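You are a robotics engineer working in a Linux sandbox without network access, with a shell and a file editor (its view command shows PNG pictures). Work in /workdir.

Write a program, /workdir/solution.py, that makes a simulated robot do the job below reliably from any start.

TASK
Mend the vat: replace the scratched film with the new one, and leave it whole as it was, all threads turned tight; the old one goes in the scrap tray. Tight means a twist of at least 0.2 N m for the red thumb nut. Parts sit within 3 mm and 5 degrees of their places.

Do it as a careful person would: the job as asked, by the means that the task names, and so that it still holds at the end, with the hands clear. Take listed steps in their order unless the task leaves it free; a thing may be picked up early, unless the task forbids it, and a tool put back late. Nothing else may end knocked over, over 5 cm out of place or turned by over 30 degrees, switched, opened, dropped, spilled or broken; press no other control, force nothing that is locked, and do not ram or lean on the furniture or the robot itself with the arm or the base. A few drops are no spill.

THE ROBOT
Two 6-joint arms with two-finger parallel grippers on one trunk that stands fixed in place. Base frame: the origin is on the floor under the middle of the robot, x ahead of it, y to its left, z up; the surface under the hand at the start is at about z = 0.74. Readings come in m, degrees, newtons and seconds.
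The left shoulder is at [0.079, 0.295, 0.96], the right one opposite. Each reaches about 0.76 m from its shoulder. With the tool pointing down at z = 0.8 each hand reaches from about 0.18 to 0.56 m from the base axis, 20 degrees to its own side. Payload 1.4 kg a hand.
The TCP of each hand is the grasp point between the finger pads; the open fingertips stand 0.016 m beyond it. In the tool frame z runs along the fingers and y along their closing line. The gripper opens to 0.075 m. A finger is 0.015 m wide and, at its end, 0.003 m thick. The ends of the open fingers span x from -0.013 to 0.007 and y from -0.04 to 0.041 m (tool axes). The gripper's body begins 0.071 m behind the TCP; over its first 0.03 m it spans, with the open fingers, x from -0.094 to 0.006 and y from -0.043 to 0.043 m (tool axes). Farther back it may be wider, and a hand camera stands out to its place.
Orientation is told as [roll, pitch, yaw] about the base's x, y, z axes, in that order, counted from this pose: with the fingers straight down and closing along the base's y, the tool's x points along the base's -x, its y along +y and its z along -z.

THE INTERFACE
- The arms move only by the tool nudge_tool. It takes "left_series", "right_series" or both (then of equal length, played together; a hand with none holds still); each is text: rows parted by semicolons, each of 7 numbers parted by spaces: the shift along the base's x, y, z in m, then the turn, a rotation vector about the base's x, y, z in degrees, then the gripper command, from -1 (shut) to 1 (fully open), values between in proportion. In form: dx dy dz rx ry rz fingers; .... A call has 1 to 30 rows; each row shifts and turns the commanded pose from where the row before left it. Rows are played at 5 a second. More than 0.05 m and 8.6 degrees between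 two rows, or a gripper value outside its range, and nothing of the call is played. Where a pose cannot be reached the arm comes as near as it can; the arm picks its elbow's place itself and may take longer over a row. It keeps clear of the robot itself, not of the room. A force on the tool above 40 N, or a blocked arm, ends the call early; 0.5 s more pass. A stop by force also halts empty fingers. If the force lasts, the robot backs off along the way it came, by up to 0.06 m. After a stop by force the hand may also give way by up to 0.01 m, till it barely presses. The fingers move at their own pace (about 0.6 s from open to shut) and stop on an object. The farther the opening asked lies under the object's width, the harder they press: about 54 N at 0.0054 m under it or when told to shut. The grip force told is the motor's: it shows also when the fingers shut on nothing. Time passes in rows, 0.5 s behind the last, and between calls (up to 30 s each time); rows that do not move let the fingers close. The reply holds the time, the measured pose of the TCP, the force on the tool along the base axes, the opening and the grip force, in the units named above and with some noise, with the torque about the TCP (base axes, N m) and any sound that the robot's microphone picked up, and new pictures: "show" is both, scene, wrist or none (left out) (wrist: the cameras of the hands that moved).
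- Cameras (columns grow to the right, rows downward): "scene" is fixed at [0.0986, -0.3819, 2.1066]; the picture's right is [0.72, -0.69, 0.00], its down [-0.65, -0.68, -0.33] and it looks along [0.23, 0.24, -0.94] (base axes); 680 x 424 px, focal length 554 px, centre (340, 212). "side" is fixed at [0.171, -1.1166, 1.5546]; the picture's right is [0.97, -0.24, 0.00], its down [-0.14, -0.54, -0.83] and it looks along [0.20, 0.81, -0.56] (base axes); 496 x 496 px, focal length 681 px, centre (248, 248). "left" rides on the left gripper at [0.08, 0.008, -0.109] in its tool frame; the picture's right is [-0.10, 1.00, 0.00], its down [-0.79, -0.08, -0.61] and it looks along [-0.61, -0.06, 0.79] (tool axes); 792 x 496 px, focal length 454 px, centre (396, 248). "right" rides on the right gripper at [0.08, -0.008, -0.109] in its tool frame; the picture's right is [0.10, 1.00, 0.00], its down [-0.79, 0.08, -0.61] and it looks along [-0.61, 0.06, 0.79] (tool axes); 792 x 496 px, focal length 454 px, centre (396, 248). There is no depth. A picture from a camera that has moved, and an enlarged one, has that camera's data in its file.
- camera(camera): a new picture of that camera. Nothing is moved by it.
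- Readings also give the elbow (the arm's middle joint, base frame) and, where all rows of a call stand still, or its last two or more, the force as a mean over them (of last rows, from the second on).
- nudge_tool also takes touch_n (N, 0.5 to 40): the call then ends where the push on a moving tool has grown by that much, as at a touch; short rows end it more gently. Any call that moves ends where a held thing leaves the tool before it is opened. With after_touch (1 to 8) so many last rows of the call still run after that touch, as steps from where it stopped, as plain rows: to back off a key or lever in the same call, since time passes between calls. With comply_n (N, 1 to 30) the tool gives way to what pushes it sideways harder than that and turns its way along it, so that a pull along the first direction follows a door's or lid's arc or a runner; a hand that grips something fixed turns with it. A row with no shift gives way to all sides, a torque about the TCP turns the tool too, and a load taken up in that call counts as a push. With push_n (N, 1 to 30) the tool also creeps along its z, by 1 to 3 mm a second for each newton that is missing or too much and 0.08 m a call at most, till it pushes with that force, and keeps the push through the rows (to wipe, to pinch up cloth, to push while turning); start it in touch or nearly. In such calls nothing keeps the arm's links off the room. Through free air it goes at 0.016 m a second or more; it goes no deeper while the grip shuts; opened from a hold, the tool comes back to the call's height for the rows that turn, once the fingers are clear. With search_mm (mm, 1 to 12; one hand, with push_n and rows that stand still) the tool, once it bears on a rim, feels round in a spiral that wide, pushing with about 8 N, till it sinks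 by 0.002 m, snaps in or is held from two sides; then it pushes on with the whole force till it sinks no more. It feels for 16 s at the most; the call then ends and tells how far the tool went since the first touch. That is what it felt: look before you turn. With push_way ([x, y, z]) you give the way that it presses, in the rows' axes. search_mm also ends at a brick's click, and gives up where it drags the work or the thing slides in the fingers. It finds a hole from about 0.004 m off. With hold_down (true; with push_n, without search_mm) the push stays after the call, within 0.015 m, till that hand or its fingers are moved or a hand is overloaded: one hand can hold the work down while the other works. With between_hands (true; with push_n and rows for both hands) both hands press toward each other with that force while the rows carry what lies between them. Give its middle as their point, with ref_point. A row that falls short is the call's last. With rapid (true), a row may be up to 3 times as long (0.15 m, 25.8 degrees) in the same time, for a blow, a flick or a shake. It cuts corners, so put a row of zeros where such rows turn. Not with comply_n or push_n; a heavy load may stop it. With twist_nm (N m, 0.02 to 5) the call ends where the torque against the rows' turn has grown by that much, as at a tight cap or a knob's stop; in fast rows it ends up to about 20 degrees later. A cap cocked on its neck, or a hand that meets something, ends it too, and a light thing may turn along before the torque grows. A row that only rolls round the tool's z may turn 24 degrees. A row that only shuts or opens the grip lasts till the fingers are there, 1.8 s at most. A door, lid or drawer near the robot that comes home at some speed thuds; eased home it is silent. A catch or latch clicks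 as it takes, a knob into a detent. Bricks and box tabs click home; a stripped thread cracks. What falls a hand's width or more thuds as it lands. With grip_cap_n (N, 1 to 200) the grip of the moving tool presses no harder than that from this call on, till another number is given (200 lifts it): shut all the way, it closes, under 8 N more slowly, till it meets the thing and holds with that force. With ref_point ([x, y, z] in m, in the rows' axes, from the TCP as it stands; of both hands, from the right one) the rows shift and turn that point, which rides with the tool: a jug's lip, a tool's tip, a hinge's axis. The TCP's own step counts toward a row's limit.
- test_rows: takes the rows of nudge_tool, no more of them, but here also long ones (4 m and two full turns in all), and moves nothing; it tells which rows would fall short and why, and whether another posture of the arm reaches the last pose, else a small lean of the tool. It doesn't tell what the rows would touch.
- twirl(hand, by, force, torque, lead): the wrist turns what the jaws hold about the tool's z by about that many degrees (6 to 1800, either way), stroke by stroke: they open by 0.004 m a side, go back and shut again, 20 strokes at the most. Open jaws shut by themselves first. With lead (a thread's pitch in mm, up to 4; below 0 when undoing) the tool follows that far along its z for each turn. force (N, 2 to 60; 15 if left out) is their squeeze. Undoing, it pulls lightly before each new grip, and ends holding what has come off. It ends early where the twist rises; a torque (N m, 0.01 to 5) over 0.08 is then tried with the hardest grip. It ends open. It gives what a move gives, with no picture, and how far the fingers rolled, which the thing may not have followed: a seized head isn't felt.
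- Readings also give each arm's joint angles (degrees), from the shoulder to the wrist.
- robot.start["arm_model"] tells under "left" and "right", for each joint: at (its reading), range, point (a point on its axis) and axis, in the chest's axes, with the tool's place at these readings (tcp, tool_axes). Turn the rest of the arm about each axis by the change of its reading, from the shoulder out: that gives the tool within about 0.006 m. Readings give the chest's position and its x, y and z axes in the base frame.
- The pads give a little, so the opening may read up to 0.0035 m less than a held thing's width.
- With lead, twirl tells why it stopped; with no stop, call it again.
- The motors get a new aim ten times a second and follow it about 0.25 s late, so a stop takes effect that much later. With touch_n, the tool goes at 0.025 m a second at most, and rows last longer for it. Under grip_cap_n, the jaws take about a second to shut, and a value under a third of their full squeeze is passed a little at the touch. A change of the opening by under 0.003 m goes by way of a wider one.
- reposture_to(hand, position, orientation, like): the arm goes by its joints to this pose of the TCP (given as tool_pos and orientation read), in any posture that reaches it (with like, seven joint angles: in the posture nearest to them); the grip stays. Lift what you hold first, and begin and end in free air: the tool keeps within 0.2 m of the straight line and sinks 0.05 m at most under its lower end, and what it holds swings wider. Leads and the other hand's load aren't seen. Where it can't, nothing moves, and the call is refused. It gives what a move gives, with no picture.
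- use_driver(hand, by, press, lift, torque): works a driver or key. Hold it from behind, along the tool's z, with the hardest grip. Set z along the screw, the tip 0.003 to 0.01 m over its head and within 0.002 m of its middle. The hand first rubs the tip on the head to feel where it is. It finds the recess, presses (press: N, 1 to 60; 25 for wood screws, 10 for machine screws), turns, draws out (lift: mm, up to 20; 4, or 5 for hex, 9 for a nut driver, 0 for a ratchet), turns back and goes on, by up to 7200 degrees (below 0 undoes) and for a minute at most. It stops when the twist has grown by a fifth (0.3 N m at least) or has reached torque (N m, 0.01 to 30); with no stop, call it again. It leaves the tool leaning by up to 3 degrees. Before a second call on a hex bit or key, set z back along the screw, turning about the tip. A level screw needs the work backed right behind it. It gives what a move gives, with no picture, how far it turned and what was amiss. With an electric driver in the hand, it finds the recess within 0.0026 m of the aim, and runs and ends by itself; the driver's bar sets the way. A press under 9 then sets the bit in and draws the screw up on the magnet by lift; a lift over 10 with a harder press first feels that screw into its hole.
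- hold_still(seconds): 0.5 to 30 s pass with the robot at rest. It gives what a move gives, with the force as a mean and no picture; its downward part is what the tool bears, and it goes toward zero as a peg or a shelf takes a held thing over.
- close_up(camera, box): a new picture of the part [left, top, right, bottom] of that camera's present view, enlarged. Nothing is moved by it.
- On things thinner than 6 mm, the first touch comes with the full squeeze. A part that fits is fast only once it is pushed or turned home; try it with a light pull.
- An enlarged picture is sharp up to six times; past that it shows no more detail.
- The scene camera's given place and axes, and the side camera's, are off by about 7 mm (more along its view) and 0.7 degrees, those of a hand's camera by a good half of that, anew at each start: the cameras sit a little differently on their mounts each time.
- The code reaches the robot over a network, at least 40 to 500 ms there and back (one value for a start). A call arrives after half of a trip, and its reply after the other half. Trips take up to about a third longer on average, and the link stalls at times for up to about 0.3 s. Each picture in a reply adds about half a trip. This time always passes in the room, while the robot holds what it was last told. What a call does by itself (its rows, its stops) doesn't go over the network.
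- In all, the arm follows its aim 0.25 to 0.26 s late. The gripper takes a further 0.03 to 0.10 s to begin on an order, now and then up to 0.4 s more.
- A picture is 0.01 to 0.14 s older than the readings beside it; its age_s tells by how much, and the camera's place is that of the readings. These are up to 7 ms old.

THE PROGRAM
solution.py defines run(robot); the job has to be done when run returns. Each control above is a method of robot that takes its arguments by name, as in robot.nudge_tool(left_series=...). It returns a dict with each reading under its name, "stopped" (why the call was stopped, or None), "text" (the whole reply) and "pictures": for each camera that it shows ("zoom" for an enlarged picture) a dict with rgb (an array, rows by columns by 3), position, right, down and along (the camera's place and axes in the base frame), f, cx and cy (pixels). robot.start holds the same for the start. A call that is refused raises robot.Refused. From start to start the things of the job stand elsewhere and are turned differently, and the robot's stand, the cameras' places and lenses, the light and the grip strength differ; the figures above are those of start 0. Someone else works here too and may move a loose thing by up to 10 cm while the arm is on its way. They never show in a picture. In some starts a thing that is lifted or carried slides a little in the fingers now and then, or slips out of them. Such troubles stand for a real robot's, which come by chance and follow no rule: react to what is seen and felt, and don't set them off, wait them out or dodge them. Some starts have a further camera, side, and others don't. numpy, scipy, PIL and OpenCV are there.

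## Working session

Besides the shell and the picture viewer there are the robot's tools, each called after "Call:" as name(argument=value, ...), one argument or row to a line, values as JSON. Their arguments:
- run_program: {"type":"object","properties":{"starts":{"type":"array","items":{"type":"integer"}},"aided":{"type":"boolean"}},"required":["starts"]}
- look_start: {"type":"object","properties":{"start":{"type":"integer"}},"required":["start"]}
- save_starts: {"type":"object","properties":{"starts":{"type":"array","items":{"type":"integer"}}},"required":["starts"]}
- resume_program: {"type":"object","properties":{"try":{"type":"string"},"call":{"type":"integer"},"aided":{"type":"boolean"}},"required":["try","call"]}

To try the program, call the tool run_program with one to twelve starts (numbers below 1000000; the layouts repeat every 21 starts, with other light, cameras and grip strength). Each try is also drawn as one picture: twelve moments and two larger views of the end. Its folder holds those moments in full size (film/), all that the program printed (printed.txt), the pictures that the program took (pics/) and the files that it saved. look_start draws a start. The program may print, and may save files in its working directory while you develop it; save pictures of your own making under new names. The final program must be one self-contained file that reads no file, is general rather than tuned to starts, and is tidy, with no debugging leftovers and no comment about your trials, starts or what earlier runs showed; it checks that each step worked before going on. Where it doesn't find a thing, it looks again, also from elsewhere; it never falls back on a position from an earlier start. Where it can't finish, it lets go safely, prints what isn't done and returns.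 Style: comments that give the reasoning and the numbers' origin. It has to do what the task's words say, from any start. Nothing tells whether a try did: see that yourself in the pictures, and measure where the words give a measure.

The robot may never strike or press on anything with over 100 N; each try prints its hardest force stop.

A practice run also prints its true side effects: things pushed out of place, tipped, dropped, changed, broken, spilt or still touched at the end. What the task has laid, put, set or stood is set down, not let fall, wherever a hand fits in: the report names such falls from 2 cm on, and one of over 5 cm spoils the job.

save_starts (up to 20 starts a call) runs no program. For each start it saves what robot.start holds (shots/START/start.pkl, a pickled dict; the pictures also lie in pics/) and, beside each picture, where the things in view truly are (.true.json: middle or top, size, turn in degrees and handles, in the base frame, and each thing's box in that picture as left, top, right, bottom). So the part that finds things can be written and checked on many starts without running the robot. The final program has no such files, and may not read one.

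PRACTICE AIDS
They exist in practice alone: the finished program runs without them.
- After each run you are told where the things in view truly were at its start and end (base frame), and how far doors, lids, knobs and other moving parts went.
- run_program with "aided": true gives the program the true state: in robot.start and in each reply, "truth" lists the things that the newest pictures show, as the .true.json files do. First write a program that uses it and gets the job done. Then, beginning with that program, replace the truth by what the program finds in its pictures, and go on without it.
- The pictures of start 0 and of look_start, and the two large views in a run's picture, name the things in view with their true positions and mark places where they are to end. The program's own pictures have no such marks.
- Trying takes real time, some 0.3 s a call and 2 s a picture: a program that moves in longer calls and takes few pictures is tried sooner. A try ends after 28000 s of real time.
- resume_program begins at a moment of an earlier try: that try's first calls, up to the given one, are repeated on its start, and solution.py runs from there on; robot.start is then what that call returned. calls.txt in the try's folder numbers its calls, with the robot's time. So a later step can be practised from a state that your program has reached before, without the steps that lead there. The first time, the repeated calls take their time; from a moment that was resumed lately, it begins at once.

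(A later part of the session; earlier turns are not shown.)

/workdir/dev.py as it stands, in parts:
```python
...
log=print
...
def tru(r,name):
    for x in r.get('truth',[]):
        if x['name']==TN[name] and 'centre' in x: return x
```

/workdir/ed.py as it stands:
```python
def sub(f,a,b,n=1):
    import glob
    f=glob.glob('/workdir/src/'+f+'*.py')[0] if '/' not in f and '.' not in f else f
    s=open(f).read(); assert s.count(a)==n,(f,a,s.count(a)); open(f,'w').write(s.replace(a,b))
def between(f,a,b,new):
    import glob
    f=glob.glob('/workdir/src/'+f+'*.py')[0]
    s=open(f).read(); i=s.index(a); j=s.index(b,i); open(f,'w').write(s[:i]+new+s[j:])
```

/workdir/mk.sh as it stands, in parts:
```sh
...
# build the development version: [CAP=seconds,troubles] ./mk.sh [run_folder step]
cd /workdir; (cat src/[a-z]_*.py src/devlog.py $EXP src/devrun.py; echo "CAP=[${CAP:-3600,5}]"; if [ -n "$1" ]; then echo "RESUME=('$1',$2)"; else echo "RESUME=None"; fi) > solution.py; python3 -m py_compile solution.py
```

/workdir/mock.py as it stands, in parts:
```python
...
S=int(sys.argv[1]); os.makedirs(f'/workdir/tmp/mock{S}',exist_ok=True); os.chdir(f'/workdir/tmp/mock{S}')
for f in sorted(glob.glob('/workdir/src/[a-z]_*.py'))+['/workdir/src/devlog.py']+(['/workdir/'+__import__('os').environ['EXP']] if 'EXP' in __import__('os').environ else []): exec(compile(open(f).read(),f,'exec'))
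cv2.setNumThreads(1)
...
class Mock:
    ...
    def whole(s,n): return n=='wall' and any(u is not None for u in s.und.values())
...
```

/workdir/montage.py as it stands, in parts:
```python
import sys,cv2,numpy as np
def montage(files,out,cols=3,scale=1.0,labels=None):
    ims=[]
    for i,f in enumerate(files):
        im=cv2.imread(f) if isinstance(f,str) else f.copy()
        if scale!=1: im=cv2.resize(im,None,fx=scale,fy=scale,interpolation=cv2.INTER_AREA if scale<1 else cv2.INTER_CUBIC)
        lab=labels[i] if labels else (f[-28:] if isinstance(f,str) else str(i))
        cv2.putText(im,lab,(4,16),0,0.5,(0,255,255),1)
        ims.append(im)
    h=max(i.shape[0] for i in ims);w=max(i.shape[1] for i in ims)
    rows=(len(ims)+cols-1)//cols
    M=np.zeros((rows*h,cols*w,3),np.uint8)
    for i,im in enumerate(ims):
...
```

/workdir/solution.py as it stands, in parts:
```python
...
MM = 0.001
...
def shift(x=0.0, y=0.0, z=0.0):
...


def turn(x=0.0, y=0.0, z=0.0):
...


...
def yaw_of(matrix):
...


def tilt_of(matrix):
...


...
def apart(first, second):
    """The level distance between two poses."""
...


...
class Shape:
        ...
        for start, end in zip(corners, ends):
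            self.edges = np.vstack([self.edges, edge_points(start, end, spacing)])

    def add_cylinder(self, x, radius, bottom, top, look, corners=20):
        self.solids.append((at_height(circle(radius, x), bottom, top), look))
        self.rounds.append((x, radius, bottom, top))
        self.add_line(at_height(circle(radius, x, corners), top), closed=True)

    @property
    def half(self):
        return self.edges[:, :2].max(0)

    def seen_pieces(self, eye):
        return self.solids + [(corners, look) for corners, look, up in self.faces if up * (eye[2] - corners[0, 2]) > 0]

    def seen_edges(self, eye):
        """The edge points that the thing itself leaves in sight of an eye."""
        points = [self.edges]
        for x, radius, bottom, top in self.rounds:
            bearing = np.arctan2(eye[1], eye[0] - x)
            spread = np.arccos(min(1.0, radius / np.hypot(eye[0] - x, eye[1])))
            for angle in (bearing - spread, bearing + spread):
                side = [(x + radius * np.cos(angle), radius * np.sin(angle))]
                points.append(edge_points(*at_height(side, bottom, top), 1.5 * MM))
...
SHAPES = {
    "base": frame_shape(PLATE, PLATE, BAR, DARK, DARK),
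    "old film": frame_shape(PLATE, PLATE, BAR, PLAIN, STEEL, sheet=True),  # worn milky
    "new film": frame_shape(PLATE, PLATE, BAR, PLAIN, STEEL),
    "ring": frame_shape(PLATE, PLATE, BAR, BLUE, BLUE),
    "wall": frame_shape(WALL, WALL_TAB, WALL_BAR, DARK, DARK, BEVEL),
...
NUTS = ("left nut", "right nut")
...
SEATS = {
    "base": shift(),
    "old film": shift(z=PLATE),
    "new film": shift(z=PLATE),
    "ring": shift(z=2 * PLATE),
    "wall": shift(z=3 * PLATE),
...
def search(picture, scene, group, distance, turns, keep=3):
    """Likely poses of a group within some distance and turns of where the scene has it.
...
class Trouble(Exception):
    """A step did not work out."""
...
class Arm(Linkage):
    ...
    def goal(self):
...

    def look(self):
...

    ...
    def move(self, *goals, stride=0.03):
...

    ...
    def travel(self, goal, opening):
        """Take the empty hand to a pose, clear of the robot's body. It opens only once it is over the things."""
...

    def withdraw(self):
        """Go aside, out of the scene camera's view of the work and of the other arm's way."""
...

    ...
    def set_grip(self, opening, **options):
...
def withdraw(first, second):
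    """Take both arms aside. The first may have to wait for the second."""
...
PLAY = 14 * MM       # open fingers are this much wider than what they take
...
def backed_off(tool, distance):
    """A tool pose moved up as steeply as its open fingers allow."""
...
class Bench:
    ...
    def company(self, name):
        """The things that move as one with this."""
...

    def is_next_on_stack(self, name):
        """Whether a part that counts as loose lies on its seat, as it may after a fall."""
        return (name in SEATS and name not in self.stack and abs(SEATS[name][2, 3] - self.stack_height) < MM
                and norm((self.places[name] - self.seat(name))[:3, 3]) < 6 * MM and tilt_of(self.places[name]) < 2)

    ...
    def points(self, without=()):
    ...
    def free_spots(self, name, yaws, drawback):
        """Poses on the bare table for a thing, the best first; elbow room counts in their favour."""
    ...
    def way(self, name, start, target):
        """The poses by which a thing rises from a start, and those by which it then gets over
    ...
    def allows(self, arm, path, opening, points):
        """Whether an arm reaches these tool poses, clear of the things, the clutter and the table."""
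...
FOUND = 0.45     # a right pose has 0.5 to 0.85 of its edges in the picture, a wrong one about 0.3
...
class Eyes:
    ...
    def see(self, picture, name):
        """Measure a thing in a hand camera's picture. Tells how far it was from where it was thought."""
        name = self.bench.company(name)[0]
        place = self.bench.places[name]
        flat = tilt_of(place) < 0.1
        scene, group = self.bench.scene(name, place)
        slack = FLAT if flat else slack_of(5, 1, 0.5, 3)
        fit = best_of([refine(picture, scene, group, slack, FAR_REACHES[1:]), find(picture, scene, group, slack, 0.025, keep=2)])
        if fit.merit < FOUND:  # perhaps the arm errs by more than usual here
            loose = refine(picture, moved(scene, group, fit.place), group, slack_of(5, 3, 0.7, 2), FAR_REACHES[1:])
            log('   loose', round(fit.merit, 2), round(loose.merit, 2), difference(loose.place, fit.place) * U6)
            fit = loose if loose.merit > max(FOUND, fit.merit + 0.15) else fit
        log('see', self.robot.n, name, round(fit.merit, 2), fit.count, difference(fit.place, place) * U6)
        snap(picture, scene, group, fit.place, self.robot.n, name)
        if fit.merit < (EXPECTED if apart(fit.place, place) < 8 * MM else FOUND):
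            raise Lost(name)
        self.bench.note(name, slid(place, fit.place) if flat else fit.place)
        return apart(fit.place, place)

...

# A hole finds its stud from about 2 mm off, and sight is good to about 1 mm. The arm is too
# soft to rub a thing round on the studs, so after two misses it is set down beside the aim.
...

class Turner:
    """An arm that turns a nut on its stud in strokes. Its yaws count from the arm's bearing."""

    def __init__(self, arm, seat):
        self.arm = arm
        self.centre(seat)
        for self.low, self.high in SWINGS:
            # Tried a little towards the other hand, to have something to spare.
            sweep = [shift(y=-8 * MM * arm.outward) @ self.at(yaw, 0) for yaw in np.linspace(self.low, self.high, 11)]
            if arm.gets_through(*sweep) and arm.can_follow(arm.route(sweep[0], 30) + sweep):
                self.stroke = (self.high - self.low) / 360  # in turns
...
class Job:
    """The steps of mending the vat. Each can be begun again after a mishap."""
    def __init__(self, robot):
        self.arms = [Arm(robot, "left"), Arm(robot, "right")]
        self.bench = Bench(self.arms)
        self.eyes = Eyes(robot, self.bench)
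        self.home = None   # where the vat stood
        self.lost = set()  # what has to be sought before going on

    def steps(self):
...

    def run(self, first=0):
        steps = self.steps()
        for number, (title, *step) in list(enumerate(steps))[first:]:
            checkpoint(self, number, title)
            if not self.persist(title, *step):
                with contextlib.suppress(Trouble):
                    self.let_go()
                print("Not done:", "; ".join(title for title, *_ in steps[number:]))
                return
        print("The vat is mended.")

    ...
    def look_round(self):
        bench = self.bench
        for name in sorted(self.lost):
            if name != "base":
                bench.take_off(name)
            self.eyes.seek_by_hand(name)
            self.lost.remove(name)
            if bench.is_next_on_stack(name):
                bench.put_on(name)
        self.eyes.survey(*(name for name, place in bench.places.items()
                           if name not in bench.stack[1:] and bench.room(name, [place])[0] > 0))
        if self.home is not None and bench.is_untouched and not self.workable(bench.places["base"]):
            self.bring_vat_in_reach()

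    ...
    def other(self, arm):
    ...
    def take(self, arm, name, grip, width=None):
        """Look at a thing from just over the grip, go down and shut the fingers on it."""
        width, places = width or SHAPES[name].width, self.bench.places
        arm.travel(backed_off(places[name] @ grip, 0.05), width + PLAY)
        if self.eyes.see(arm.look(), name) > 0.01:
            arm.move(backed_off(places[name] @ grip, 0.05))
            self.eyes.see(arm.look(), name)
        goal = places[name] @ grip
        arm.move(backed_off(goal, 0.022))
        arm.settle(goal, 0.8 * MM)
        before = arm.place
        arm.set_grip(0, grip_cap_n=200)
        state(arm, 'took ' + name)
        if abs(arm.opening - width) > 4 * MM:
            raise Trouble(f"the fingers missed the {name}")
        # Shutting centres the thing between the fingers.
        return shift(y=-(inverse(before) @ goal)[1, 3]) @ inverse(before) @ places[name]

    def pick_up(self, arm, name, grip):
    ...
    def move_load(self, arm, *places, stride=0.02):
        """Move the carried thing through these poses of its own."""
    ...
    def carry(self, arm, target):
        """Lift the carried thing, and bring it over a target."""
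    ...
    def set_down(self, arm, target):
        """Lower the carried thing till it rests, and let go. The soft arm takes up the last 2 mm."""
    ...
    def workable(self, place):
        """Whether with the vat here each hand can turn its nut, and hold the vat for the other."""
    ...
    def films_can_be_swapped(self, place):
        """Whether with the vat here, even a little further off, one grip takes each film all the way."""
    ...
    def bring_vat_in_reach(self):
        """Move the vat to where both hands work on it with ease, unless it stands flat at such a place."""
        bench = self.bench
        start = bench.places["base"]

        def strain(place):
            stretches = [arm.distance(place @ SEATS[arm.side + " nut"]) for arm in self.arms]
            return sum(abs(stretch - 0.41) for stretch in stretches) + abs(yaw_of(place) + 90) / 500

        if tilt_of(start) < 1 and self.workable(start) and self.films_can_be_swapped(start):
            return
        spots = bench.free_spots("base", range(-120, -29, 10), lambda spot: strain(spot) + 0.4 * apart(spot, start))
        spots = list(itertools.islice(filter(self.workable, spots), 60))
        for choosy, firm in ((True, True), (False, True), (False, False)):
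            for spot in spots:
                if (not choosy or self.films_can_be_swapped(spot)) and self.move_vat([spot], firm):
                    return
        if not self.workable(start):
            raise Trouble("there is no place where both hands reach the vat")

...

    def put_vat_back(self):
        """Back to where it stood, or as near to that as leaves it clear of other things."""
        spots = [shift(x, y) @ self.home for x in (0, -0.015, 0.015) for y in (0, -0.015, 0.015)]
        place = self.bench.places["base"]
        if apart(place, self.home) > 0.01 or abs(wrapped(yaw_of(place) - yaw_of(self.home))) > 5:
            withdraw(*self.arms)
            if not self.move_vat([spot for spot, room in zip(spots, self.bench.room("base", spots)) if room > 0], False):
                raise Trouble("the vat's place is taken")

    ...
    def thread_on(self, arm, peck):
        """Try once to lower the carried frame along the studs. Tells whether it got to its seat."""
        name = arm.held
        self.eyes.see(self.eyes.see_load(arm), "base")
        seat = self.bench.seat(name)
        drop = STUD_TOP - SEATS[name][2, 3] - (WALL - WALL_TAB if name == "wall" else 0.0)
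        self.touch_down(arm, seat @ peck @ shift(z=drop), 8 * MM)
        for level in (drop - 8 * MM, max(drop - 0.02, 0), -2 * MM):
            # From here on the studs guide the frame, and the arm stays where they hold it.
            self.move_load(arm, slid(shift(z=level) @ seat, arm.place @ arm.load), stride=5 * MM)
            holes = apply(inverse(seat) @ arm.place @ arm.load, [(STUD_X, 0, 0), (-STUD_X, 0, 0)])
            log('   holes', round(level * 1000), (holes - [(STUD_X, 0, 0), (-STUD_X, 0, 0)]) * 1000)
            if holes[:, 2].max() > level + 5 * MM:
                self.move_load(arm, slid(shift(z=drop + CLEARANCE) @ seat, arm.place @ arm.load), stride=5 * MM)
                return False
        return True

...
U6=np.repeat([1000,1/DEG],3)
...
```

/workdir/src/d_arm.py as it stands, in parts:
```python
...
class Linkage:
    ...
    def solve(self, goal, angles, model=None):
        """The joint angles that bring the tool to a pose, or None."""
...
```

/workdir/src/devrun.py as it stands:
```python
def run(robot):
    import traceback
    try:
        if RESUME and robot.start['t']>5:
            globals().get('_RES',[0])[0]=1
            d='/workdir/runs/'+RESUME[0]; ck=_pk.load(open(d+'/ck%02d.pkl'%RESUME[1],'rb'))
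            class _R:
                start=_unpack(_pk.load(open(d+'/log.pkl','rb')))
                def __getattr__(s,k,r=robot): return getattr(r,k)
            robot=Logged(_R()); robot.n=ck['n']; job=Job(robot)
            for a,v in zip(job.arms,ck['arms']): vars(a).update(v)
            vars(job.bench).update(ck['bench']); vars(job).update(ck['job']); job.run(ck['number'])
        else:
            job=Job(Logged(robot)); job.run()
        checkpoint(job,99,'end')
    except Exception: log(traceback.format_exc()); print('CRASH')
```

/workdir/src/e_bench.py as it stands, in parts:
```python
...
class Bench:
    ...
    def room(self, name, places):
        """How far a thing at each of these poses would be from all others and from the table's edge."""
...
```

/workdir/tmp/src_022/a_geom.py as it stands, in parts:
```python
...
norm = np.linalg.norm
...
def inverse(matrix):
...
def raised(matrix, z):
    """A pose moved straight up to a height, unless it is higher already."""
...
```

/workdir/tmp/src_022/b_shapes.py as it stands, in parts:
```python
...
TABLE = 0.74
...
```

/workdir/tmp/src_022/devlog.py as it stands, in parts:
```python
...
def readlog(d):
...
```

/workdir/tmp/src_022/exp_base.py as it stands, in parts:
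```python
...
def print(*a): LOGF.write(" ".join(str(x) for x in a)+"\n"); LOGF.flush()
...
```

```bash
cd /workdir; cat > tmp/t4.py <<'E'
exec(open('/workdir/dev.py').read())
import re
for run in sorted(glob.glob('runs/019_start*')+glob.glob('runs/02[0-6]_start*')):
    if not os.path.exists(run+'/log.pkl'): continue
    st,L=readlog(run); last={}
    steps=[(int(m[2]),int(m[1])) for m in re.finditer(r'== STEP (\d+).* call (\d+)',open(run+'/out.txt').read())]
    o=[]
    for n,nm,k,r in L:
        hands=[np.array(r[s+'_tool_pos']) for s in ('left','right') if s+'_tool_pos' in r]
        if hands:
            for key,v in last.items():
                v[1]=min([v[1]]+[norm(h-v[0]) for h in hands])
        seen={}
        for x in r.get('truth',[]):
            c=x.get('centre',x.get('top'))
            if c is None: continue
            seen.setdefault(x['name']+('c' if 'centre' in x else 't'),[]).append(np.array(c))
        for name,cs in seen.items():
            if name.startswith('red') and len(cs)!=2: continue
            for i,c in enumerate(cs):
                key=(name,i)
                if key in last and norm((c-last[key][0])[:2])>.012 and last[key][1]>(.03 if name.startswith('red') else .085) and abs(c[2]-last[key][0][2])<.003: 
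                    o.append('%s@%d/s%d:%dmm'%(name[:-1][-10:],n,max([s for c_,s in steps if c_<=n]),norm((c-last[key][0])[:2])*1000))
                last[key]=[c,min([norm(h-c) for h in hands] or [9])]
    print(run[5:],steps[-1][1] if steps else '',*o[:4])
E
python3 tmp/t4.py | awk 'NF>2' | cut -c1-170 | head -60
```

```text
019_start0 11  thumb nut@43/s1:173mm  thumb nut@43/s1:212mm
019_start1 8  thumb nut@45/s1:41mm
019_start13 9  thumb nut@45/s1:75mm ttom frame@303/s8:19mm
019_start17 12 plain wall@5/s0:70mm  thumb nut@46/s1:44mm  thumb nut@46/s1:15mm plain wall@97/s4:70mm
019_start20 9  thumb nut@42/s1:35mm  thumb nut@42/s1:95mm plain wall@246/s6:70mm plain wall@246/s6:69mm
019_start3 8  thumb nut@45/s1:141mm plain wall@262/s6:140mm plain wall@270/s7:140mm plain wall@285/s7:70mm
019_start4 12  thumb nut@44/s1:103mm  thumb nut@44/s1:102mm plain wall@259/s6:139mm plain wall@267/s7:139mm
019_start6 12 plain wall@157/s4:139mm plain wall@163/s4:139mm plain wall@257/s6:139mm plain wall@265/s7:139mm
019_start9 12 plain wall@76/s4:139mm plain wall@207/s5:139mm plain wall@448/s12:139mm
020_start22 5  thumb nut@43/s1:87mm  thumb nut@43/s1:230mm
020_start26 13 plain wall@333/s9:139mm plain wall@356/s10:139mm
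020_start27 13  thumb nut@44/s1:89mm plain wall@172/s4:139mm plain wall@182/s5:139mm plain wall@250/s6:139mm
020_start28 13 plain wall@564/s13:140mm
020_start29 13  thumb nut@62/s1:98mm plain wall@264/s6:70mm plain wall@264/s6:70mm plain wall@273/s7:70mm
020_start31 5  thumb nut@43/s1:55mm  thumb nut@43/s1:199mm
020_start32 13 plain wall@5/s0:139mm  thumb nut@43/s1:131mm  thumb nut@43/s1:130mm plain wall@246/s6:139mm
020_start33 13 plain wall@241/s6:139mm plain wall@250/s7:139mm plain wall@377/s11:139mm plain wall@400/s12:139mm
020_start35 99 plain wall@230/s6:70mm plain wall@230/s6:70mm plain wall@230/s6:140mm plain wall@239/s7:70mm
020_start36 13 plain wall@444/s6:70mm plain wall@444/s6:70mm plain wall@453/s7:70mm plain wall@453/s7:70mm
020_start39 13 plain wall@5/s0:70mm plain wall@55/s2:70mm plain wall@91/s3:70mm plain wall@91/s3:70mm
021_start43 99  thumb nut@46/s1:102mm  thumb nut@46/s1:238mm tched film@302/s9:248mm  thumb nut@642/s18:227mm
021_start44 99  thumb nut@44/s1:87mm  thumb nut@627/s18:180mm  thumb nut@627/s18:83mm
021_start47 6 plain wall@5/s0:70mm plain wall@5/s0:69mm  thumb nut@43/s1:158mm  thumb nut@221/s6:224mm
021_start48 3  thumb nut@45/s1:83mm
021_start50 99  thumb nut@43/s1:20mm  thumb nut@43/s1:106mm plain wall@270/s8:70mm plain wall@270/s8:70mm
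021_start52 9 plain wall@5/s0:70mm  thumb nut@41/s1:62mm  thumb nut@41/s1:193mm
021_start55 99  thumb nut@47/s1:82mm plain wall@277/s8:140mm plain wall@277/s8:140mm plain wall@278/s8:140mm
021_start56 99 plain wall@231/s7:70mm plain wall@231/s7:70mm plain wall@234/s7:70mm plain wall@234/s7:70mm
021_start58 14  thumb nut@46/s1:55mm  thumb nut@46/s1:48mm plain wall@475/s14:70mm
021_start59 10 plain wall@5/s0:70mm  thumb nut@42/s1:46mm plain wall@95/s5:70mm plain wall@221/s6:70mm
021_start61 99  thumb nut@46/s1:93mm
021_start62 99  thumb nut@47/s1:43mm  thumb nut@47/s1:85mm plain wall@277/s7:139mm plain wall@277/s7:139mm
022_start47 9 plain wall@5/s0:70mm plain wall@5/s0:69mm  thumb nut@41/s1:145mm
022_start48 99 plain wall@157/s5:139mm plain wall@157/s5:139mm plain wall@224/s6:139mm plain wall@236/s7:139mm
022_start52 99 plain wall@5/s0:70mm  thumb nut@44/s1:60mm  thumb nut@842/s20:84mm  thumb nut@842/s20:193mm
022_start59 99 plain wall@5/s0:70mm  thumb nut@63/s1:29mm  thumb nut@63/s1:17mm plain wall@446/s14:70mm
022_start63 99  thumb nut@39/s1:185mm  thumb nut@39/s1:227mm  thumb nut@833/s20:178mm  thumb nut@833/s20:217mm
022_start66 99  thumb nut@47/s1:26mm plain wall@159/s5:70mm plain wall@257/s6:70mm plain wall@303/s8:140mm
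022_start67 99  thumb nut@42/s1:128mm  thumb nut@42/s1:129mm plain wall@84/s3:70mm plain wall@88/s3:70mm
022_start70 9  thumb nut@40/s1:166mm  thumb nut@40/s1:199mm
022_start72 99 plain wall@230/s7:70mm plain wall@230/s7:69mm plain wall@239/s8:70mm plain wall@239/s8:69mm
022_start74 99  thumb nut@163/s1:136mm  thumb nut@163/s1:135mm plain wall@197/s3:70mm plain wall@197/s3:69mm
022_start75 99  thumb nut@43/s1:25mm  thumb nut@43/s1:117mm  thumb nut@333/s11:69mm  thumb nut@811/s20:22mm
022_start79 99  thumb nut@45/s1:69mm  thumb nut@45/s1:15mm plain wall@98/s5:70mm plain wall@98/s5:70mm
023_start11 99  thumb nut@161/s1:151mm  thumb nut@161/s1:148mm
023_start12 99  thumb nut@45/s1:31mm  thumb nut@45/s1:124mm new film@106/s4:62mm
023_start19 99  thumb nut@45/s1:17mm  thumb nut@45/s1:68mm plain wall@97/s4:140mm
023_start9 99 plain wall@77/s4:139mm plain wall@203/s6:139mm plain wall@208/s6:139mm plain wall@317/s8:139mm
024_start11 17  thumb nut@162/s1:152mm  thumb nut@162/s1:149mm plain wall@367/s7:139mm plain wall@376/s8:139mm
024_start12 99  thumb nut@44/s1:31mm
024_start15 99 plain wall@230/s7:70mm plain wall@230/s7:70mm plain wall@239/s8:70mm plain wall@239/s8:70mm
024_start16 18  thumb nut@43/s1:68mm  thumb nut@43/s1:29mm
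024_start19 99  thumb nut@46/s1:17mm  thumb nut@46/s1:67mm plain wall@99/s5:140mm plain wall@272/s8:70mm
024_start20 99  thumb nut@46/s1:38mm  thumb nut@46/s1:97mm
024_start66 17 plain wall@160/s5:70mm plain wall@242/s6:70mm plain wall@289/s8:140mm plain wall@299/s9:140mm
024_start8 99  thumb nut@43/s1:93mm plain wall@264/s8:70mm plain wall@264/s8:69mm plain wall@264/s8:139mm
024_start9 99 plain wall@78/s5:139mm plain wall@203/s6:139mm plain wall@277/s9:139mm plain wall@410/s11:139mm
025_start11 99  thumb nut@54/s1:152mm  thumb nut@54/s1:150mm plain wall@273/s7:139mm plain wall@283/s8:139mm
025_start12 99  thumb nut@55/s1:33mm  thumb nut@55/s1:123mm
025_start14 99 plain wall@253/s7:70mm plain wall@253/s7:70mm plain wall@253/s7:140mm plain wall@263/s8:70mm
```

```bash
cd /workdir; sed -i "s/            if c is None: continue/            if c is None or 'plain' in x['name'] or ('nut' in x['name'] and c[2]>.79): continue/" tmp/t4.py; python3 tmp/t4.py | awk 'NF>2' | cut -c1-150 | head -40
```

```text
019_start13 9 ttom frame@303/s8:19mm
019_start17 12 new film@326/s9:408mm  thumb nut@422/s12:60mm
019_start4 12 aling ring@382/s10:436mm
021_start43 99 tched film@302/s9:248mm
021_start47 6  thumb nut@221/s6:224mm  thumb nut@222/s6:287mm  thumb nut@223/s6:152mm
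021_start55 99 tched film@306/s9:272mm
021_start59 10 new film@308/s10:72mm ttom frame@352/s10:169mm new film@352/s10:369mm vat wall@352/s10:81mm
022_start75 99  thumb nut@333/s11:69mm
023_start12 99 new film@106/s4:62mm
024_start19 99  thumb nut@369/s11:60mm
025_start14 99 vat wall@293/s10:51mm
025_start15 99  thumb nut@276/s8:22mm
026_start19 14 new film@387/s10:52mm
```

```bash
cd /workdir/runs; for r in 022_start* 021_start*; do echo -n "$r: "; grep -E "tighten|STEP 1[678]" $r/out.txt | sed -E 's/.*STEP ([0-9]+).*/|/; s/.* tz ([-0-9.]+) .*/\1/' | tr '\n' ' '; echo; done | cut -c1-200 | grep '|'; grep -ih -E "crack|sound|heard" 02[1-6]_start*/out.txt | cut -c1-120 | sed 's/!! [0-9]* //' | sort | uniq -c | head
```

```text
022_start48: | 0.14 0.31 0.5 0.7 | 0.04 0.28 0.41 0.46 0.63 | 
022_start52: | 0.08 0.0 0.02 0.07 0.07 0.15 0.08 0.13 0.36 0.46 0.48 0.57 | 0.07 0.43 0.58 | 
022_start59: | 0.05 0.15 0.14 0.12 0.13 0.1 0.13 0.12 0.13 0.13 0.13 0.16 0.52 | 0.03 0.08 0.09 0.09 0.62 | 
022_start63: | 0.09 0.11 0.11 0.1 0.22 0.09 0.12 0.19 0.15 0.17 0.12 0.14 0.11 0.14 0.15 0.12 0.14 0.18 0.07 0.11 0.12 0.42 0.57 | 0.05 0.16 0.47 0.43 0.32 0.38 0.26 0.4 0.47 | 
022_start66: | -0.01 0.05 -0.01 0.0 -0.02 0.01 0.02 0.0 -0.01 0.05 0.01 0.03 0.03 0.01 0.05 0.09 0.14 0.12 0.18 0.14 0.12 0.15 0.16 0.11 0.08 0.14 0.16 0.22 0.44 0.49 0.59 | 0.03 0.1 0.07 0.65 | 
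022_start67: | 0.12 0.13 0.12 0.12 0.12 0.11 0.13 0.11 0.07 0.12 0.12 0.14 0.1 0.48 0.54 | 0.06 0.13 0.28 0.49 0.78 | 
022_start72: | 0.16 0.1 0.14 0.15 0.22 0.16 0.1 0.09 0.11 0.11 0.14 0.14 0.11 0.34 0.49 0.16 0.13 0.22 0.45 0.58 | 0.21 0.65 | 
022_start74: | 0.06 0.12 0.09 0.14 0.1 0.13 0.11 0.15 0.14 0.16 0.12 0.28 0.34 0.45 0.5 0.07 0.22 0.12 0.45 0.47 0.41 0.47 0.48 | 0.02 0.28 0.25 0.43 0.46 0.55 | 
022_start75: | 0.12 0.11 0.15 0.12 0.12 0.09 0.15 0.15 0.13 0.16 0.17 0.54 | 0.06 0.51 | 
022_start79: | 0.09 0.12 0.11 0.08 0.12 0.08 0.13 0.11 0.11 0.13 0.14 0.5 0.7 | 0.08 0.03 0.06 0.02 0.05 0.03 -0.03 0.07 0.03 0.06 0.03 -0.02 0.0 0.06 0.02 0.05 0.15 0.37 0.39 0.37 0.5 0.56 | 
021_start43: | 0.08 0.19 0.09 0.08 0.11 0.13 0.12 0.14 0.14 0.14 0.06 0.13 0.11 0.09 0.12 0.5 0.76 | 0.0 0.07 0.33 0.36 0.34 0.3 0.44 0.57 | 
021_start44: | 0.11 0.09 0.15 0.13 0.08 0.17 0.11 0.14 0.11 0.3 0.48 0.48 0.6 | 0.0 0.07 0.03 0.59 | 
021_start50: | 0.19 0.11 0.13 0.11 0.14 0.16 0.12 0.47 0.47 0.54 | 0.23 0.49 0.72 | 
021_start55: | 0.06 0.04 0.12 0.12 0.13 0.11 0.11 0.1 0.08 0.12 0.07 0.15 0.12 0.53 | 0.04 0.08 0.67 | 
021_start56: | 0.12 0.11 0.09 0.12 0.15 0.16 0.15 0.13 0.12 0.58 | 0.04 0.09 0.29 0.37 0.52 | 
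021_start61: | 0.16 0.15 0.09 0.11 0.1 0.13 0.19 0.11 0.12 0.11 0.13 0.1 0.53 | 0.28 0.46 0.57 | 
021_start62: | 0.14 0.06 0.08 0.09 0.11 0.15 0.09 0.05 0.38 0.48 0.61 | 0.03 0.44 0.51 | 
      1 nudge_tool ['heard:thud, thud']
```

```bash
cd /workdir/runs; grep -l thud 0*/out.txt; grep -h -B1 "left the tool" 019*/out.txt 02[0-6]*/out.txt | grep -E "TROUBLE" | cut -c1-60 | sort | uniq -c; awk '/STEP 6/,0' 021_start47/out.txt | grep -v -E "open miss|undone" | cut -c1-170 | head -40; tail -5 ../tmp/ck.py; sed -n 1,200p ../mock.py | wc -l
```

```text
021_start47/out.txt
      1 TROUBLE put on the new film stopped in row 10 (left hand): t
      1 TROUBLE put on the sealing ring stopped in row 10 (left hand
      1 TROUBLE put the old film in the tray stopped in row 11 (righ
      1 TROUBLE take off the sealing ring stopped in row 12 (left ha
      1 TROUBLE take off the sealing ring stopped in row 16 (right h
      1 TROUBLE take off the wall stopped in row 1 (left hand): the 
      1 TROUBLE take off the wall stopped in row 12 (left hand): the
      1 TROUBLE take off the wall stopped in row 13 (left hand): the
      1 TROUBLE take off the wall the wall slipped from the fingers
      1 TROUBLE work stopped in row 3 (right hand): the held thing l
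      2 TROUBLE work stopped in row 6 (right hand): the held thing l
      1 TROUBLE work stopped in row 9 (right hand): the held thing l
== STEP 6 take off the right nut call 165 t 336.8 real 671
see 168 base 0.66 736 [-0.45 -0.02 -0.79 0.09 -0.02 -0.17]
settle 6 [-0.27 -0.37 -0.57 -0.13 0.14 0.15] trim [-0.11 0. 0.07 -0.25 0. 0.02]
177 354.3 l took wall miss [-0.4 -0.2 -0.5 -0. 0.1 0.1] F [-0.8, 0.6, 0.8] tz -0.02 o 0.0278
see 181 base 0.68 878 [-0.25 -1.56 -0.41 -0.03 -0. 0. ]
part 181 right nut 0.76 190 [ 0.15 -0.33 0.05 0. 0.01 -0. ]
settle 1 [ 1.32 -0.27 0.29 0.04 -0.14 0.02] trim [ 0. 0. -0.01 0. 0. 0. ]
!! 220 nudge_tool ['heard:thud, thud']
TROUBLE take off the right nut the nut is not between the fingers
dz 9
confirm 232 base 0.51 1001 [450.2 76.33 740. ] -90.1 1.1
dz 0
confirm 233 left nut 0.6 188 [329.72 152.55 740. ] -89.0 0.3
dz -4
confirm 234 tray 0.8 348 [ 667.11 -117.34 740. ] -23.4 0.6
loose 0.37 0.41 [ 0.09 -1. -0.64 -0.06 -0.12 0.04]
see 237 base 0.37 740 [-1.18 1.28 -0.68 -0.03 -0.01 -0.24]
settle 2 [ 0.63 0.05 -0.32 -0.2 -0.2 0.16] trim [ 0. -0.03 0. -0.13 -0.01 0. ]
242 505.1 l took wall miss [ 0.4 -0.3 -0.3 -0.2 -0.1 0. ] F [0.3, -0.3, -0.5] tz 0.07 o 0.0278
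loose 0.36 0.36 [ 0.19 0.17 -0.26 -0.17 -0.15 -0.06]
see 246 base 0.36 895 [ 0.25 -2.13 -0.22 -0.04 -0.02 -0.01]
part 246 right nut 0.03 185 [-1.1 0.04 0.02 -0. -0. -0. ]
TROUBLE take off the right nut the right nut is not where it should be
rough 257 right nut [(np.float64(0.13), np.int64(206), array([391., -13., 754.]), 99)]
rough 263 right nut [(np.float64(0.57), np.int64(210), array([769., 431., 782.]), 69)]
rough 267 right nut [(np.float64(0.09), np.int64(196), array([331., 307., 754.]), 95)]
rough 271 right nut [(np.float64(0.16), np.int64(193), array([329., 245., 775.]), 68)]
rough 277 right nut [(np.float64(0.13), np.int64(198), array([387., -9., 753.]), 97)]
rough 281 right nut [(np.float64(0.07), np.int64(196), array([ 387., -123., 744.]), 6)]
rough 285 right nut [(np.float64(0.11), np.int64(215), array([ 425., -472., 754.]), 82)]
rough 291 right nut [(np.float64(0.09), np.int64(208), array([525., 508., 754.]), 89)]
rough 295 right nut [(np.float64(0.09), np.int64(197), array([554., 149., 756.]), 87)]
rough 299 right nut [(np.float64(0.09), np.int64(196), array([493., -78., 755.]), 90)]
rough 305 right nut [(np.float64(0.1), np.int64(196), array([ 541., -252., 755.]), 83)]
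rough 309 right nut [(np.float64(0.1), np.int64(197), array([ 574., -294., 757.]), 88)]
rough 315 right nut [(np.float64(0.37), np.int64(159), array([675., 485., 749.]), 104)]
inspect 323 right nut 0.15 83.0 [690.57 518.45 757.05] 73 89
rough 327 right nut [(np.float64(0.09), np.int64(211), array([613., 281., 753.]), 91)]
rough 331 right nut [(np.float64(0.08), np.int64(195), array([487., 15., 766.]), 177)]
rough 337 right nut [(np.float64(0.09), np.int64(212), array([ 644., -280., 754.]), 90)]
def mapimg(b,out='/workdir/tmp/m.png',extra=()):
    im=np.dstack([b.table*90+b.clutter*100]*3).astype('uint8'); im=cv2.resize(im,None,fx=3,fy=3,interpolation=0)
    for n,sh,p in b.things()+list(extra):
        for u in cells(apply(p,sh.edges[:,:3])): cv2.circle(im,tuple((u*3+1).astype(int)),1,(0,255,0),-1)
    cv2.imwrite(out,np.ascontiguousarray(im.transpose(1,0,2)[::-1,::-1]))
148
```

```bash
cd /workdir; cp -r src tmp/src_026; python3 - <<'E'
from ed import *
between('g_','# A hole finds its stud from','\n\nclass Turner','''# A hole finds its stud from about 1.5 mm off. Sight is good to 1 mm across the vat, but only to
# 3 mm along it, where the camera looks aslant. The arm is too soft to rub a thing round on
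# the studs, so after two misses it is set down beside the aim.
PECKS = [shift(x * MM, y * MM) for x, y in ((0, 0), (0, 0), (2, 0), (-2, 0), (0, 1.5), (0, -1.5), (3.5, 0), (-3.5, 0),
                                            (2, 2), (-2, -2), (2, -2), (-2, 2))]
''')
sub('g_','if holes[:, 2].max() > level + 5 * MM:','if holes[:, 2].max() > max(level, 0) + 5 * MM:')
sub('g_','''        width, places = width or SHAPES[name].width, self.bench.places
        arm.travel(backed_off(places[name] @ grip, 0.05), width + PLAY)
        if self.eyes.see(arm.look(), name) > 0.01:
''','''        width, bench, places = width or SHAPES[name].width, self.bench, self.bench.places
        arm.travel(backed_off(places[name] @ grip, 0.05), width + PLAY)
        if self.eyes.see(arm.look(), name) > 0.01:
            if not bench.allows(arm, [places[name] @ grip], width + PLAY, bench.points(bench.company(name))):
                raise Trouble(f"the {name} has moved, and needs another grip")
''')
sub('f_','''        if fit.merit < FOUND:  # perhaps the arm errs by more than usual here''','''        if fit.merit < FOUND:  # glare, or perhaps the arm errs by more than usual here''')
sub('f_','fit = loose if loose.merit > max(FOUND, fit.merit + 0.15) else fit','fit = loose if loose.merit > fit.merit + 0.15 else fit')
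sub('g_','''    def run(self, first=0):
        steps = self.steps()
        for number, (title, *step) in list(enumerate(steps))[first:]:''','''    def run(self):
        steps = self.steps()
        for number, (title, *step) in enumerate(steps):''')
sub('g_','''        self.home = None   # where the vat stood
        self.lost = set()  # what has to be sought before going on''','''        self.home = None       # where the vat stood
        self.workplace = None  # where it is worked on
        self.lost = set()      # what has to be sought before going on''')
sub('g_','''        if self.home is not None and bench.is_untouched and not self.workable(bench.places["base"]):
            self.bring_vat_in_reach()''','''        if self.workplace is not None and apart(bench.places["base"], self.workplace) > 0.015 and bench.vat_handle:
            self.bring_vat_in_reach()''')
between('g_','        if tilt_of(start) < 1 and self.workable(start)','    def put_vat_back','''        if tilt_of(start) > 1 or not self.workable(start) or not self.films_can_be_swapped(start):
            spots = bench.free_spots("base", range(-120, -29, 10), lambda spot: strain(spot) + 0.4 * apart(spot, start))
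            spots = list(itertools.islice(filter(self.workable, spots), 60))
            moves = (self.move_vat([spot], firm) for choosy, firm in ((True, True), (False, True), (False, False))
                     for spot in spots if not choosy or self.films_can_be_swapped(spot))
            if not any(moves) and not self.workable(start):
                raise Trouble("there is no place where both hands reach the vat")
        self.workplace = bench.places["base"]

    def move_vat(self, spots, firm):
        """Carry the vat to the best of some spots. Tells whether there was a way."""
        name = self.bench.vat_handle
        plan = self.bench.plan(name, [spot @ SEATS[name] for spot in spots], firm,
                               [arm for arm in self.arms if arm.measured])
        if plan:
            arm, grip, target = plan
            log('move vat', arm.side, target[:2, 3] * 1000, yaw_of(target))
            self.other(arm).withdraw()
            self.pick_up(arm, name, grip)
            self.carry(arm, target)
            self.set_down(arm, target)
        return plan is not None

''')
sub('g_','''        place = self.bench.places["base"]
        if apart(place, self.home)''','''        place, self.workplace = self.bench.places["base"], None
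        if apart(place, self.home)''')
between('e_','    @property\n    def is_untouched','    def is_next_on_stack','''    @property
    def vat_handle(self):
        """The part by which the vat can be lifted as it now is, or None."""
        if self.stack == ["base"]:
            return "base"
        return None if any(self.undone.values()) else "wall"

''')
sub('src/devrun.py',"job.run(ck['number'])","""S=job.steps(); job.steps=lambda: [('skip',int)]*ck['number']+S[ck['number']:]; job.run()""")
E
cat > src/devexp.py <<'E'
_carry=Job.carry; _DROPPED=[]
def _dropping(self,arm,target):
    w=[x for x in self.eyes.robot.start.get('truth',[]) if x['name']=='vat wall']
    x0=w[0]['centre'][0] if w else 0
    how=next((v for k,v in {.418:(25,0),.409:(0,30),.399:(-30,0),.391:(20,20),.400:(0,0),.432:(35,-25)}.items() if abs(k-x0)<.0006),None)
    if how and arm.held in NUTS and 'new film' in self.bench.stack and arm.held not in _DROPPED:
        _DROPPED.append(arm.held)
        rise,across=self.bench.way(arm.held,arm.goal@arm.load,target)
        self.move_load(arm,*rise,stride=8*MM); arm.move(arm.goal@turn(y=how[0],x=how[1])); arm.set_grip(.035); arm.set_grip(0); log('PROBE dropped',how)
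        raise Trouble('dev drop')
    _carry(self,arm,target)
Job.carry=_dropping
E
cat > final.py <<'E'
"""Builds the final solution.py from src/ (no dev calls)."""
import glob,re,sys,py_compile
s=open('/workdir/src/header.txt').read()+''.join(open(f).read() for f in sorted(glob.glob('/workdir/src/[a-z]_*.py')))
s=''.join(l for l in s.splitlines(True) if not re.match(r'\s*(log|state|snap|checkpoint)\(',l))
assert not re.search(r'(?<![.\w])(log|state|snap|checkpoint)\(|U6|robot\.n\b',re.sub(r'#.*','',s))
out=sys.argv[1] if len(sys.argv)>1 else '/workdir/solution.py'
open(out,'w').write(s); py_compile.compile(out,doraise=True)
print(len(s.splitlines()),'lines; longest',max(map(len,s.splitlines())))
E
cat > src/header.txt <<'E'
"""Mends a resin vat by swapping its film.

The vat is a stack on two studs: base, film, sealing ring, wall and two thumb nuts. It is
brought in reach of both hands and taken apart; the old film goes in the scrap tray; the
stack is built again on the new film, screwed tight, and put back where it stood. One hand
holds the vat whenever the other turns a nut.

Things are found by fitting the edges of their known shapes to pictures. Each step checks its
outcome, and after a mishap the program looks round and begins that step again.
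"""

E
python3 final.py tmp/final.py; python3 -m pyflakes tmp/final.py 2>&1 | head; cat mk_all.sh; sed -n 1,148p mock.py | cut -c1-220 | tail -50
```

```text
1980 lines; longest 129
python3.13: No module named pyflakes
#!/bin/bash
cd /workdir; printf "%s\n" "$@" | xargs -P2 -I{} sh -c 'timeout 280 python3 mock.py {} 2>&1 | tail -4 | cut -c1-200 | uniq -c; grep -E "MOCK [^N]" tmp/mock{}/out.txt | cut -c1-30 | sort | uniq -c | head -4'
                if n not in NUTS and n not in s.on and apart(s.P[n],B)<.003: s.on.append(n)
        if not a.held:
            if want<a.o:
                for n in sorted(s.P,key=lambda n:n!='wall'):
                    p=apply(inverse(T)@s.P[n],SHAPES[n].edges[:,:3]); p=p[(abs(p[:,0]+2)<.0)|((p[:,0]>-.012)&(p[:,0]<.007)&(p[:,2]<.014)&(p[:,2]>-.01)&(abs(p[:,1])<a.o/2))]
                    if len(p) and want<.005:
                        w=np.ptp(p[:,1]); a.held=n; a.o=max(w,.0097); a.fixed=n=='wall' and w>.02
                        a.load=shift(y=-(p[:,1].max()+p[:,1].min())/2)@inverse(T)@s.P[n]; break
            if not a.held: a.o=want
        for n in s.P:
            if n!=a.held and not (a.held and a.fixed) and hand_touches(apply(inverse(T@shift(z=-.002))@s.P[n],SHAPES[n].edges[:,:3]),a.o+.002): log('MOCK NEAR',n)
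        n=a.held
        if not n or a.fixed: return
        P=T@a.load; up=0
        if n in NUTS:
            d=wrapped(yaw_of(T@DOWN)-yaw_of(T0@DOWN))/360; seat=B@SEATS[n]
            if s.und[n] is None and apart(P,seat)<.002 and P[2,3]<seat[2,3]+.0065 and d<-.005: s.und[n]=6.
            if s.und[n] is not None and s.und[n]>6.1 and P[2,3]>seat[2,3]+.0095: s.und[n]=None
            if s.und[n] is not None:
                u=s.und[n]+d; a.tz=.6 if u<.002 and d<.002 else .25 if u<.05 and d<0 else 0; s.und[n]=u=min(max(u,0),6.5); s.P[n]=seat@shift(z=u*.001)
                up=s.P[n][2,3]-P[2,3]
                if u>6.1: up=max(up,0)
                if apart(P,seat)>.004: log('MOCK OFFAXIS',apart(P,seat))
                a.q=a.solve(shift(z=up)@T,a.q,a.actual); return
        if n in s.on and not s.whole(n) and P[2,3]>B[2,3]+STUD_TOP-(.02 if n=='wall' else 0): s.on.remove(n)
        if n in s.on and not s.whole(n):
            e=min((difference(B@turn(z=k),P)*(1,1,0,0,0,1) for k in(0,180)),key=norm); P=advanced(P,e)
            if norm(e[:2])>.005: log('MOCK DRAG',n,e*U6)
        P=raised(P,s.floor(n,P)); s.put(n,P); a.q=a.solve(P@inverse(a.load),a.q,a.actual)
    def whole(s,n): return n=='wall' and any(u is not None for u in s.und.values())
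    def put(s,n,P):
        if s.whole(n):
            M=P@inverse(s.P[n])
            for k in s.on+[k for k in NUTS if s.und[k] is not None]: s.P[k]=M@s.P[k]
        else: s.P[n]=P
    def floor(s,n,P):
        B=s.P['base']
        if s.whole(n): return TABLE+.03
        if n in s.on: return (B@SEATS[n])[2,3]
        if n in NUTS:
            d=apart(P,B@SEATS[n]); return TABLE+(.064 if d<.0015 or (d<.005 and s.P[n][2,3]<TABLE+.066) else .067 if d<.016 else 0)
        if apart(P,B)<.015:
            if min(max(apart(P@shift(x),B@shift(k*x)) for x in(-.102,.102)) for k in(1,-1))<.001 and P[2,3]<B[2,3]+STUD_TOP-(.02 if n=='wall' else 0): s.on.append(n); return s.floor(n,P)
            return B[2,3]+STUD_TOP-(.02 if n=='wall' else 0)
        if n=='ring' and apart(P,s.P['wall'])<.02: return TABLE+WALL
        return TABLE+(.004 if apart(P,s.P['tray'])<.015 else 0)
m=Mock(); home=m.P['base'].copy(); t0=time.time()
try: Job(Logged(m)).run()
except Exception: traceback.print_exc()
print(S,'t',round(m.t),'cpu',round(time.time()-t0),'tests',m.tests,m.on,m.und,'home',np.round(difference(m.P['base'],home)*U6)[[0,1,5]],'tray',round(apart(m.P['old film'],m.P['tray'])*1000))
```

```bash
cd /workdir; grep -n -i -E "environ|argv|mover|def " mock.py | cut -c1-200 | head -40
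```

```text
2:S=int(sys.argv[1]); os.makedirs(f'/workdir/tmp/mock{S}',exist_ok=True); os.chdir(f'/workdir/tmp/mock{S}')
3:for f in sorted(glob.glob('/workdir/src/[a-z]_*.py'))+['/workdir/src/devlog.py']+(['/workdir/'+__import__('os').environ['EXP']] if 'EXP' in __import__('os').environ else []): exec(compile(open(f).re
5:if not os.environ.get('SNAP'): snap=lambda *a:None; _pack=lambda r:{}
7:def load(f):
9:def truth(st):
27:    def __init__(s):
43:    def T(s,a): return a.actual(a.q)[0]
44:    def pic(s,name,box=None):
57:    def reply(s,stopped=None):
63:    def camera(s,camera): s.t+=.3; return {'pictures':{camera:s.pic(camera)}}
64:    def close_up(s,camera,box): return {'pictures':{'zoom':s.pic(camera,box)}}
65:    def hold_still(s,seconds): s.t+=seconds+.7; return s.reply()
66:    def reposture_to(s,hand,position,orientation,like): s.t+=1; return s.reply()
67:    def blocked(s,a,T):
72:    def test_rows(s,**k):
79:    def nudge_tool(s,rapid=False,twist_nm=None,grip_cap_n=None,touch_n=None,push_n=None,**k):
90:    def physics(s,a,T0,want):
128:    def whole(s,n): return n=='wall' and any(u is not None for u in s.und.values())
129:    def put(s,n,P):
134:    def floor(s,n,P):
```

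```bash
cd /workdir; cat > tmp/exp_move.py <<'E'
_put=Job.put_on; _M=[]
def _p(self,name):
    if not _M:
        _M.append(1); P=self.eyes.robot._r.P; b=self.bench
        c=[shift(.09*np.cos(a),.09*np.sin(a))@P['base'] for a in np.arange(0,6.3,.3)]
        c=[p for p,r in zip(c,b.room('base',c)) if r>.005 and not self.workable(p)] or c
        P['base']=c[0]; log('MOCK moved base',c[0][:2,3])
    _put(self,name)
Job.put_on=_p
E
EXP=tmp/exp_move.py ./mk_all.sh 9 12 4 16; ./mk_all.sh 1 6
```

```text
      2 Could not put on the new film this time: something lies under the base.
      1 Not done: put on the new film; put on the sealing ring; put on the wall; start the left nut; start the right nut; run the left nut down; screw the right nut tight; screw the left nut tight; put the va
      1 9 t 724 cpu 63 tests 81 ['base'] {'left nut': None, 'right nut': None} home [90. -0.  0.] tray 1
      1 MOCK DRAG base [ 29.9 13.44 0.
      1 MOCK DRAG base [ 39.74 17.54 0
      1 MOCK DRAG base [ 49.18 21.59 0
      1 MOCK DRAG base [ 5.03 -2.24 0.
      2 Could not put on the new film this time: something lies under the base.
      1 Not done: put on the new film; put on the sealing ring; put on the wall; start the left nut; start the right nut; run the left nut down; screw the right nut tight; screw the left nut tight; put the va
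      1 12 t 719 cpu 64 tests 82 ['base'] {'left nut': None, 'right nut': None} home [107.  10.  39.] tray 1
      1 MOCK DRAG base [ 4.81 -1.81 0.
      1 MOCK DRAG base [10.45 10.38 0.
      1 MOCK DRAG base [19.72 19.05 0.
      1 MOCK DRAG base [29.2 28.51 0. 
      2 Could not put on the new film this time: something lies under the base.
      1 Not done: put on the new film; put on the sealing ring; put on the wall; start the left nut; start the right nut; run the left nut down; screw the right nut tight; screw the left nut tight; put the va
      1 16 t 719 cpu 75 tests 82 ['base'] {'left nut': None, 'right nut': None} home [43.  1. 26.] tray 1
      1 MOCK DRAG base [14.73 1.78 0. 
      1 MOCK DRAG base [30.09 2.37 0. 
      1 MOCK DRAG base [45.17 2.16 0. 
      1 MOCK DRAG base [58.65 2.98 0. 
      1 Could not put on the new film this time: the base is not where it should be.
      1 The vat is mended.
      1 4 t 1179 cpu 91 tests 104 ['base', 'new film', 'ring', 'wall'] {'left nut': np.float64(0.0), 'right nut': np.float64(0.0)} home [-23.   3.   0.] tray 1
      1 MOCK OFFAXIS 0.004379096674907
      1 MOCK OFFAXIS 0.004582733265198
      1 MOCK OFFAXIS 0.005033049428773
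      1 MOCK moved base [0.49 0.06]
      1 The vat is mended.
      1 1 t 1105 cpu 78 tests 97 ['base', 'new film', 'ring', 'wall'] {'left nut': np.float64(0.0), 'right nut': np.float64(2.3243621190734606e-07)} home [-20.  11.   0.] tray 5
      1 MOCK OFFAXIS 0.004876694567846
      1 MOCK OFFAXIS 0.004898820863905
      1 MOCK OFFAXIS 0.005089562393650
      1 MOCK OFFAXIS 0.005245902002742
      1 The vat is mended.
      1 6 t 1104 cpu 88 tests 91 ['base', 'new film', 'ring', 'wall'] {'left nut': np.float64(0.0), 'right nut': np.float64(0.0)} home [-15.   4.   0.] tray 1
```

```bash
cd /workdir; python3 - <<'E'
from ed import *
sub('mock.py',"        if n in s.on and not s.whole(n) and P[2,3]>B","        if n=='base': s.P[n]=P=raised(P,TABLE); a.q=a.solve(P@inverse(a.load),a.q,a.actual); return\n        if n in s.on and not s.whole(n) and P[2,3]>B")
E
EXP=tmp/exp_move.py ./mk_all.sh 9 12 16 1 | grep -v OFFAXIS
```

```text
      1 Could not put on the new film this time: the base is not where it should be.
      1 The vat is mended.
      1 9 t 1250 cpu 88 tests 109 ['base', 'new film', 'ring', 'wall'] {'left nut': np.float64(0.0), 'right nut': np.float64(1.3403075069441506e-05)} home [-15.   5.   0.] tray 1
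      1 MOCK moved base [0.51 0.12]
      1 Could not put on the new film this time: the base is not where it should be.
      1 The vat is mended.
      1 12 t 1215 cpu 88 tests 107 ['base', 'new film', 'ring', 'wall'] {'left nut': np.float64(0.0), 'right nut': np.float64(0.0)} home [-22.  10.   0.] tray 1
      1 MOCK moved base [0.51 0.15]
      1 Could not put on the new film this time: the base is not where it should be.
      1 The vat is mended.
      1 16 t 1213 cpu 95 tests 107 ['base', 'new film', 'ring', 'wall'] {'left nut': np.float64(0.0), 'right nut': np.float64(0.0)} home [-23.  10.   0.] tray 1
      1 MOCK DRAG wall [ 4.45 -2.68 -0
      1 MOCK moved base [0.52 0.09]
      1 Could not put on the new film this time: the base is not where it should be.
      1 The vat is mended.
      1 1 t 1216 cpu 96 tests 113 ['base', 'new film', 'ring', 'wall'] {'left nut': np.float64(4.466695465844674e-08), 'right nut': np.float64(0.0)} home [-20.  11.   0.] tray 5
```

```bash
cd /workdir; grep -E "move vat|confirm [0-9]+ base" tmp/mock12/out.txt | cut -c1-100 | sed -n '1,3p;$p'; grep "move vat" tmp/mock12/out.txt;  cat > tmp/t5.py <<'E'
exec(open('/workdir/dev.py').read())
for run in sorted(glob.glob('runs/022_start*')):
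    st,L=readlog(run); a=tru(st,'base'); b=[tru(x[3],'base') for x in L if tru(x[3],'base')][-1]
    print(run, ((np.array(b['centre'])-a['centre'])*1000).round()[:2], round(b['yaw']-a['yaw']))
E
python3 tmp/t5.py
```

```text
confirm 9 base 0.94 1196 [400.11 135.38 740. ] -128.8 0.2
confirm 14 base 0.94 1196 [400.11 135.38 740. ] -128.8 0.2
confirm 38 base 0.94 1199 [400.11 135.37 740. ] -128.8 0.2
confirm 691 base 0.95 1342 [377.7 145.27 740. ] -128.4 0.3
move vat left [450. 90.] -90.0
move vat left [450. 90.] -90.0
move vat left [400.11 135.38] -128.83057590253696
runs/022_start47 [ -85. -149.] -23
runs/022_start48 [4. 1.] 0
runs/022_start52 [-15.  16.] 0
runs/022_start59 [ 0. -1.] 0
runs/022_start63 [-13.   1.] 0
runs/022_start66 [1. 0.] 0
runs/022_start67 [3. 0.] 0
runs/022_start70 [-144. -113.] -13
runs/022_start72 [-2. -1.] -1
runs/022_start74 [ 1. -2.] 0
runs/022_start75 [ 2. -2.] 0
runs/022_start79 [ 1. -3.] -1
```

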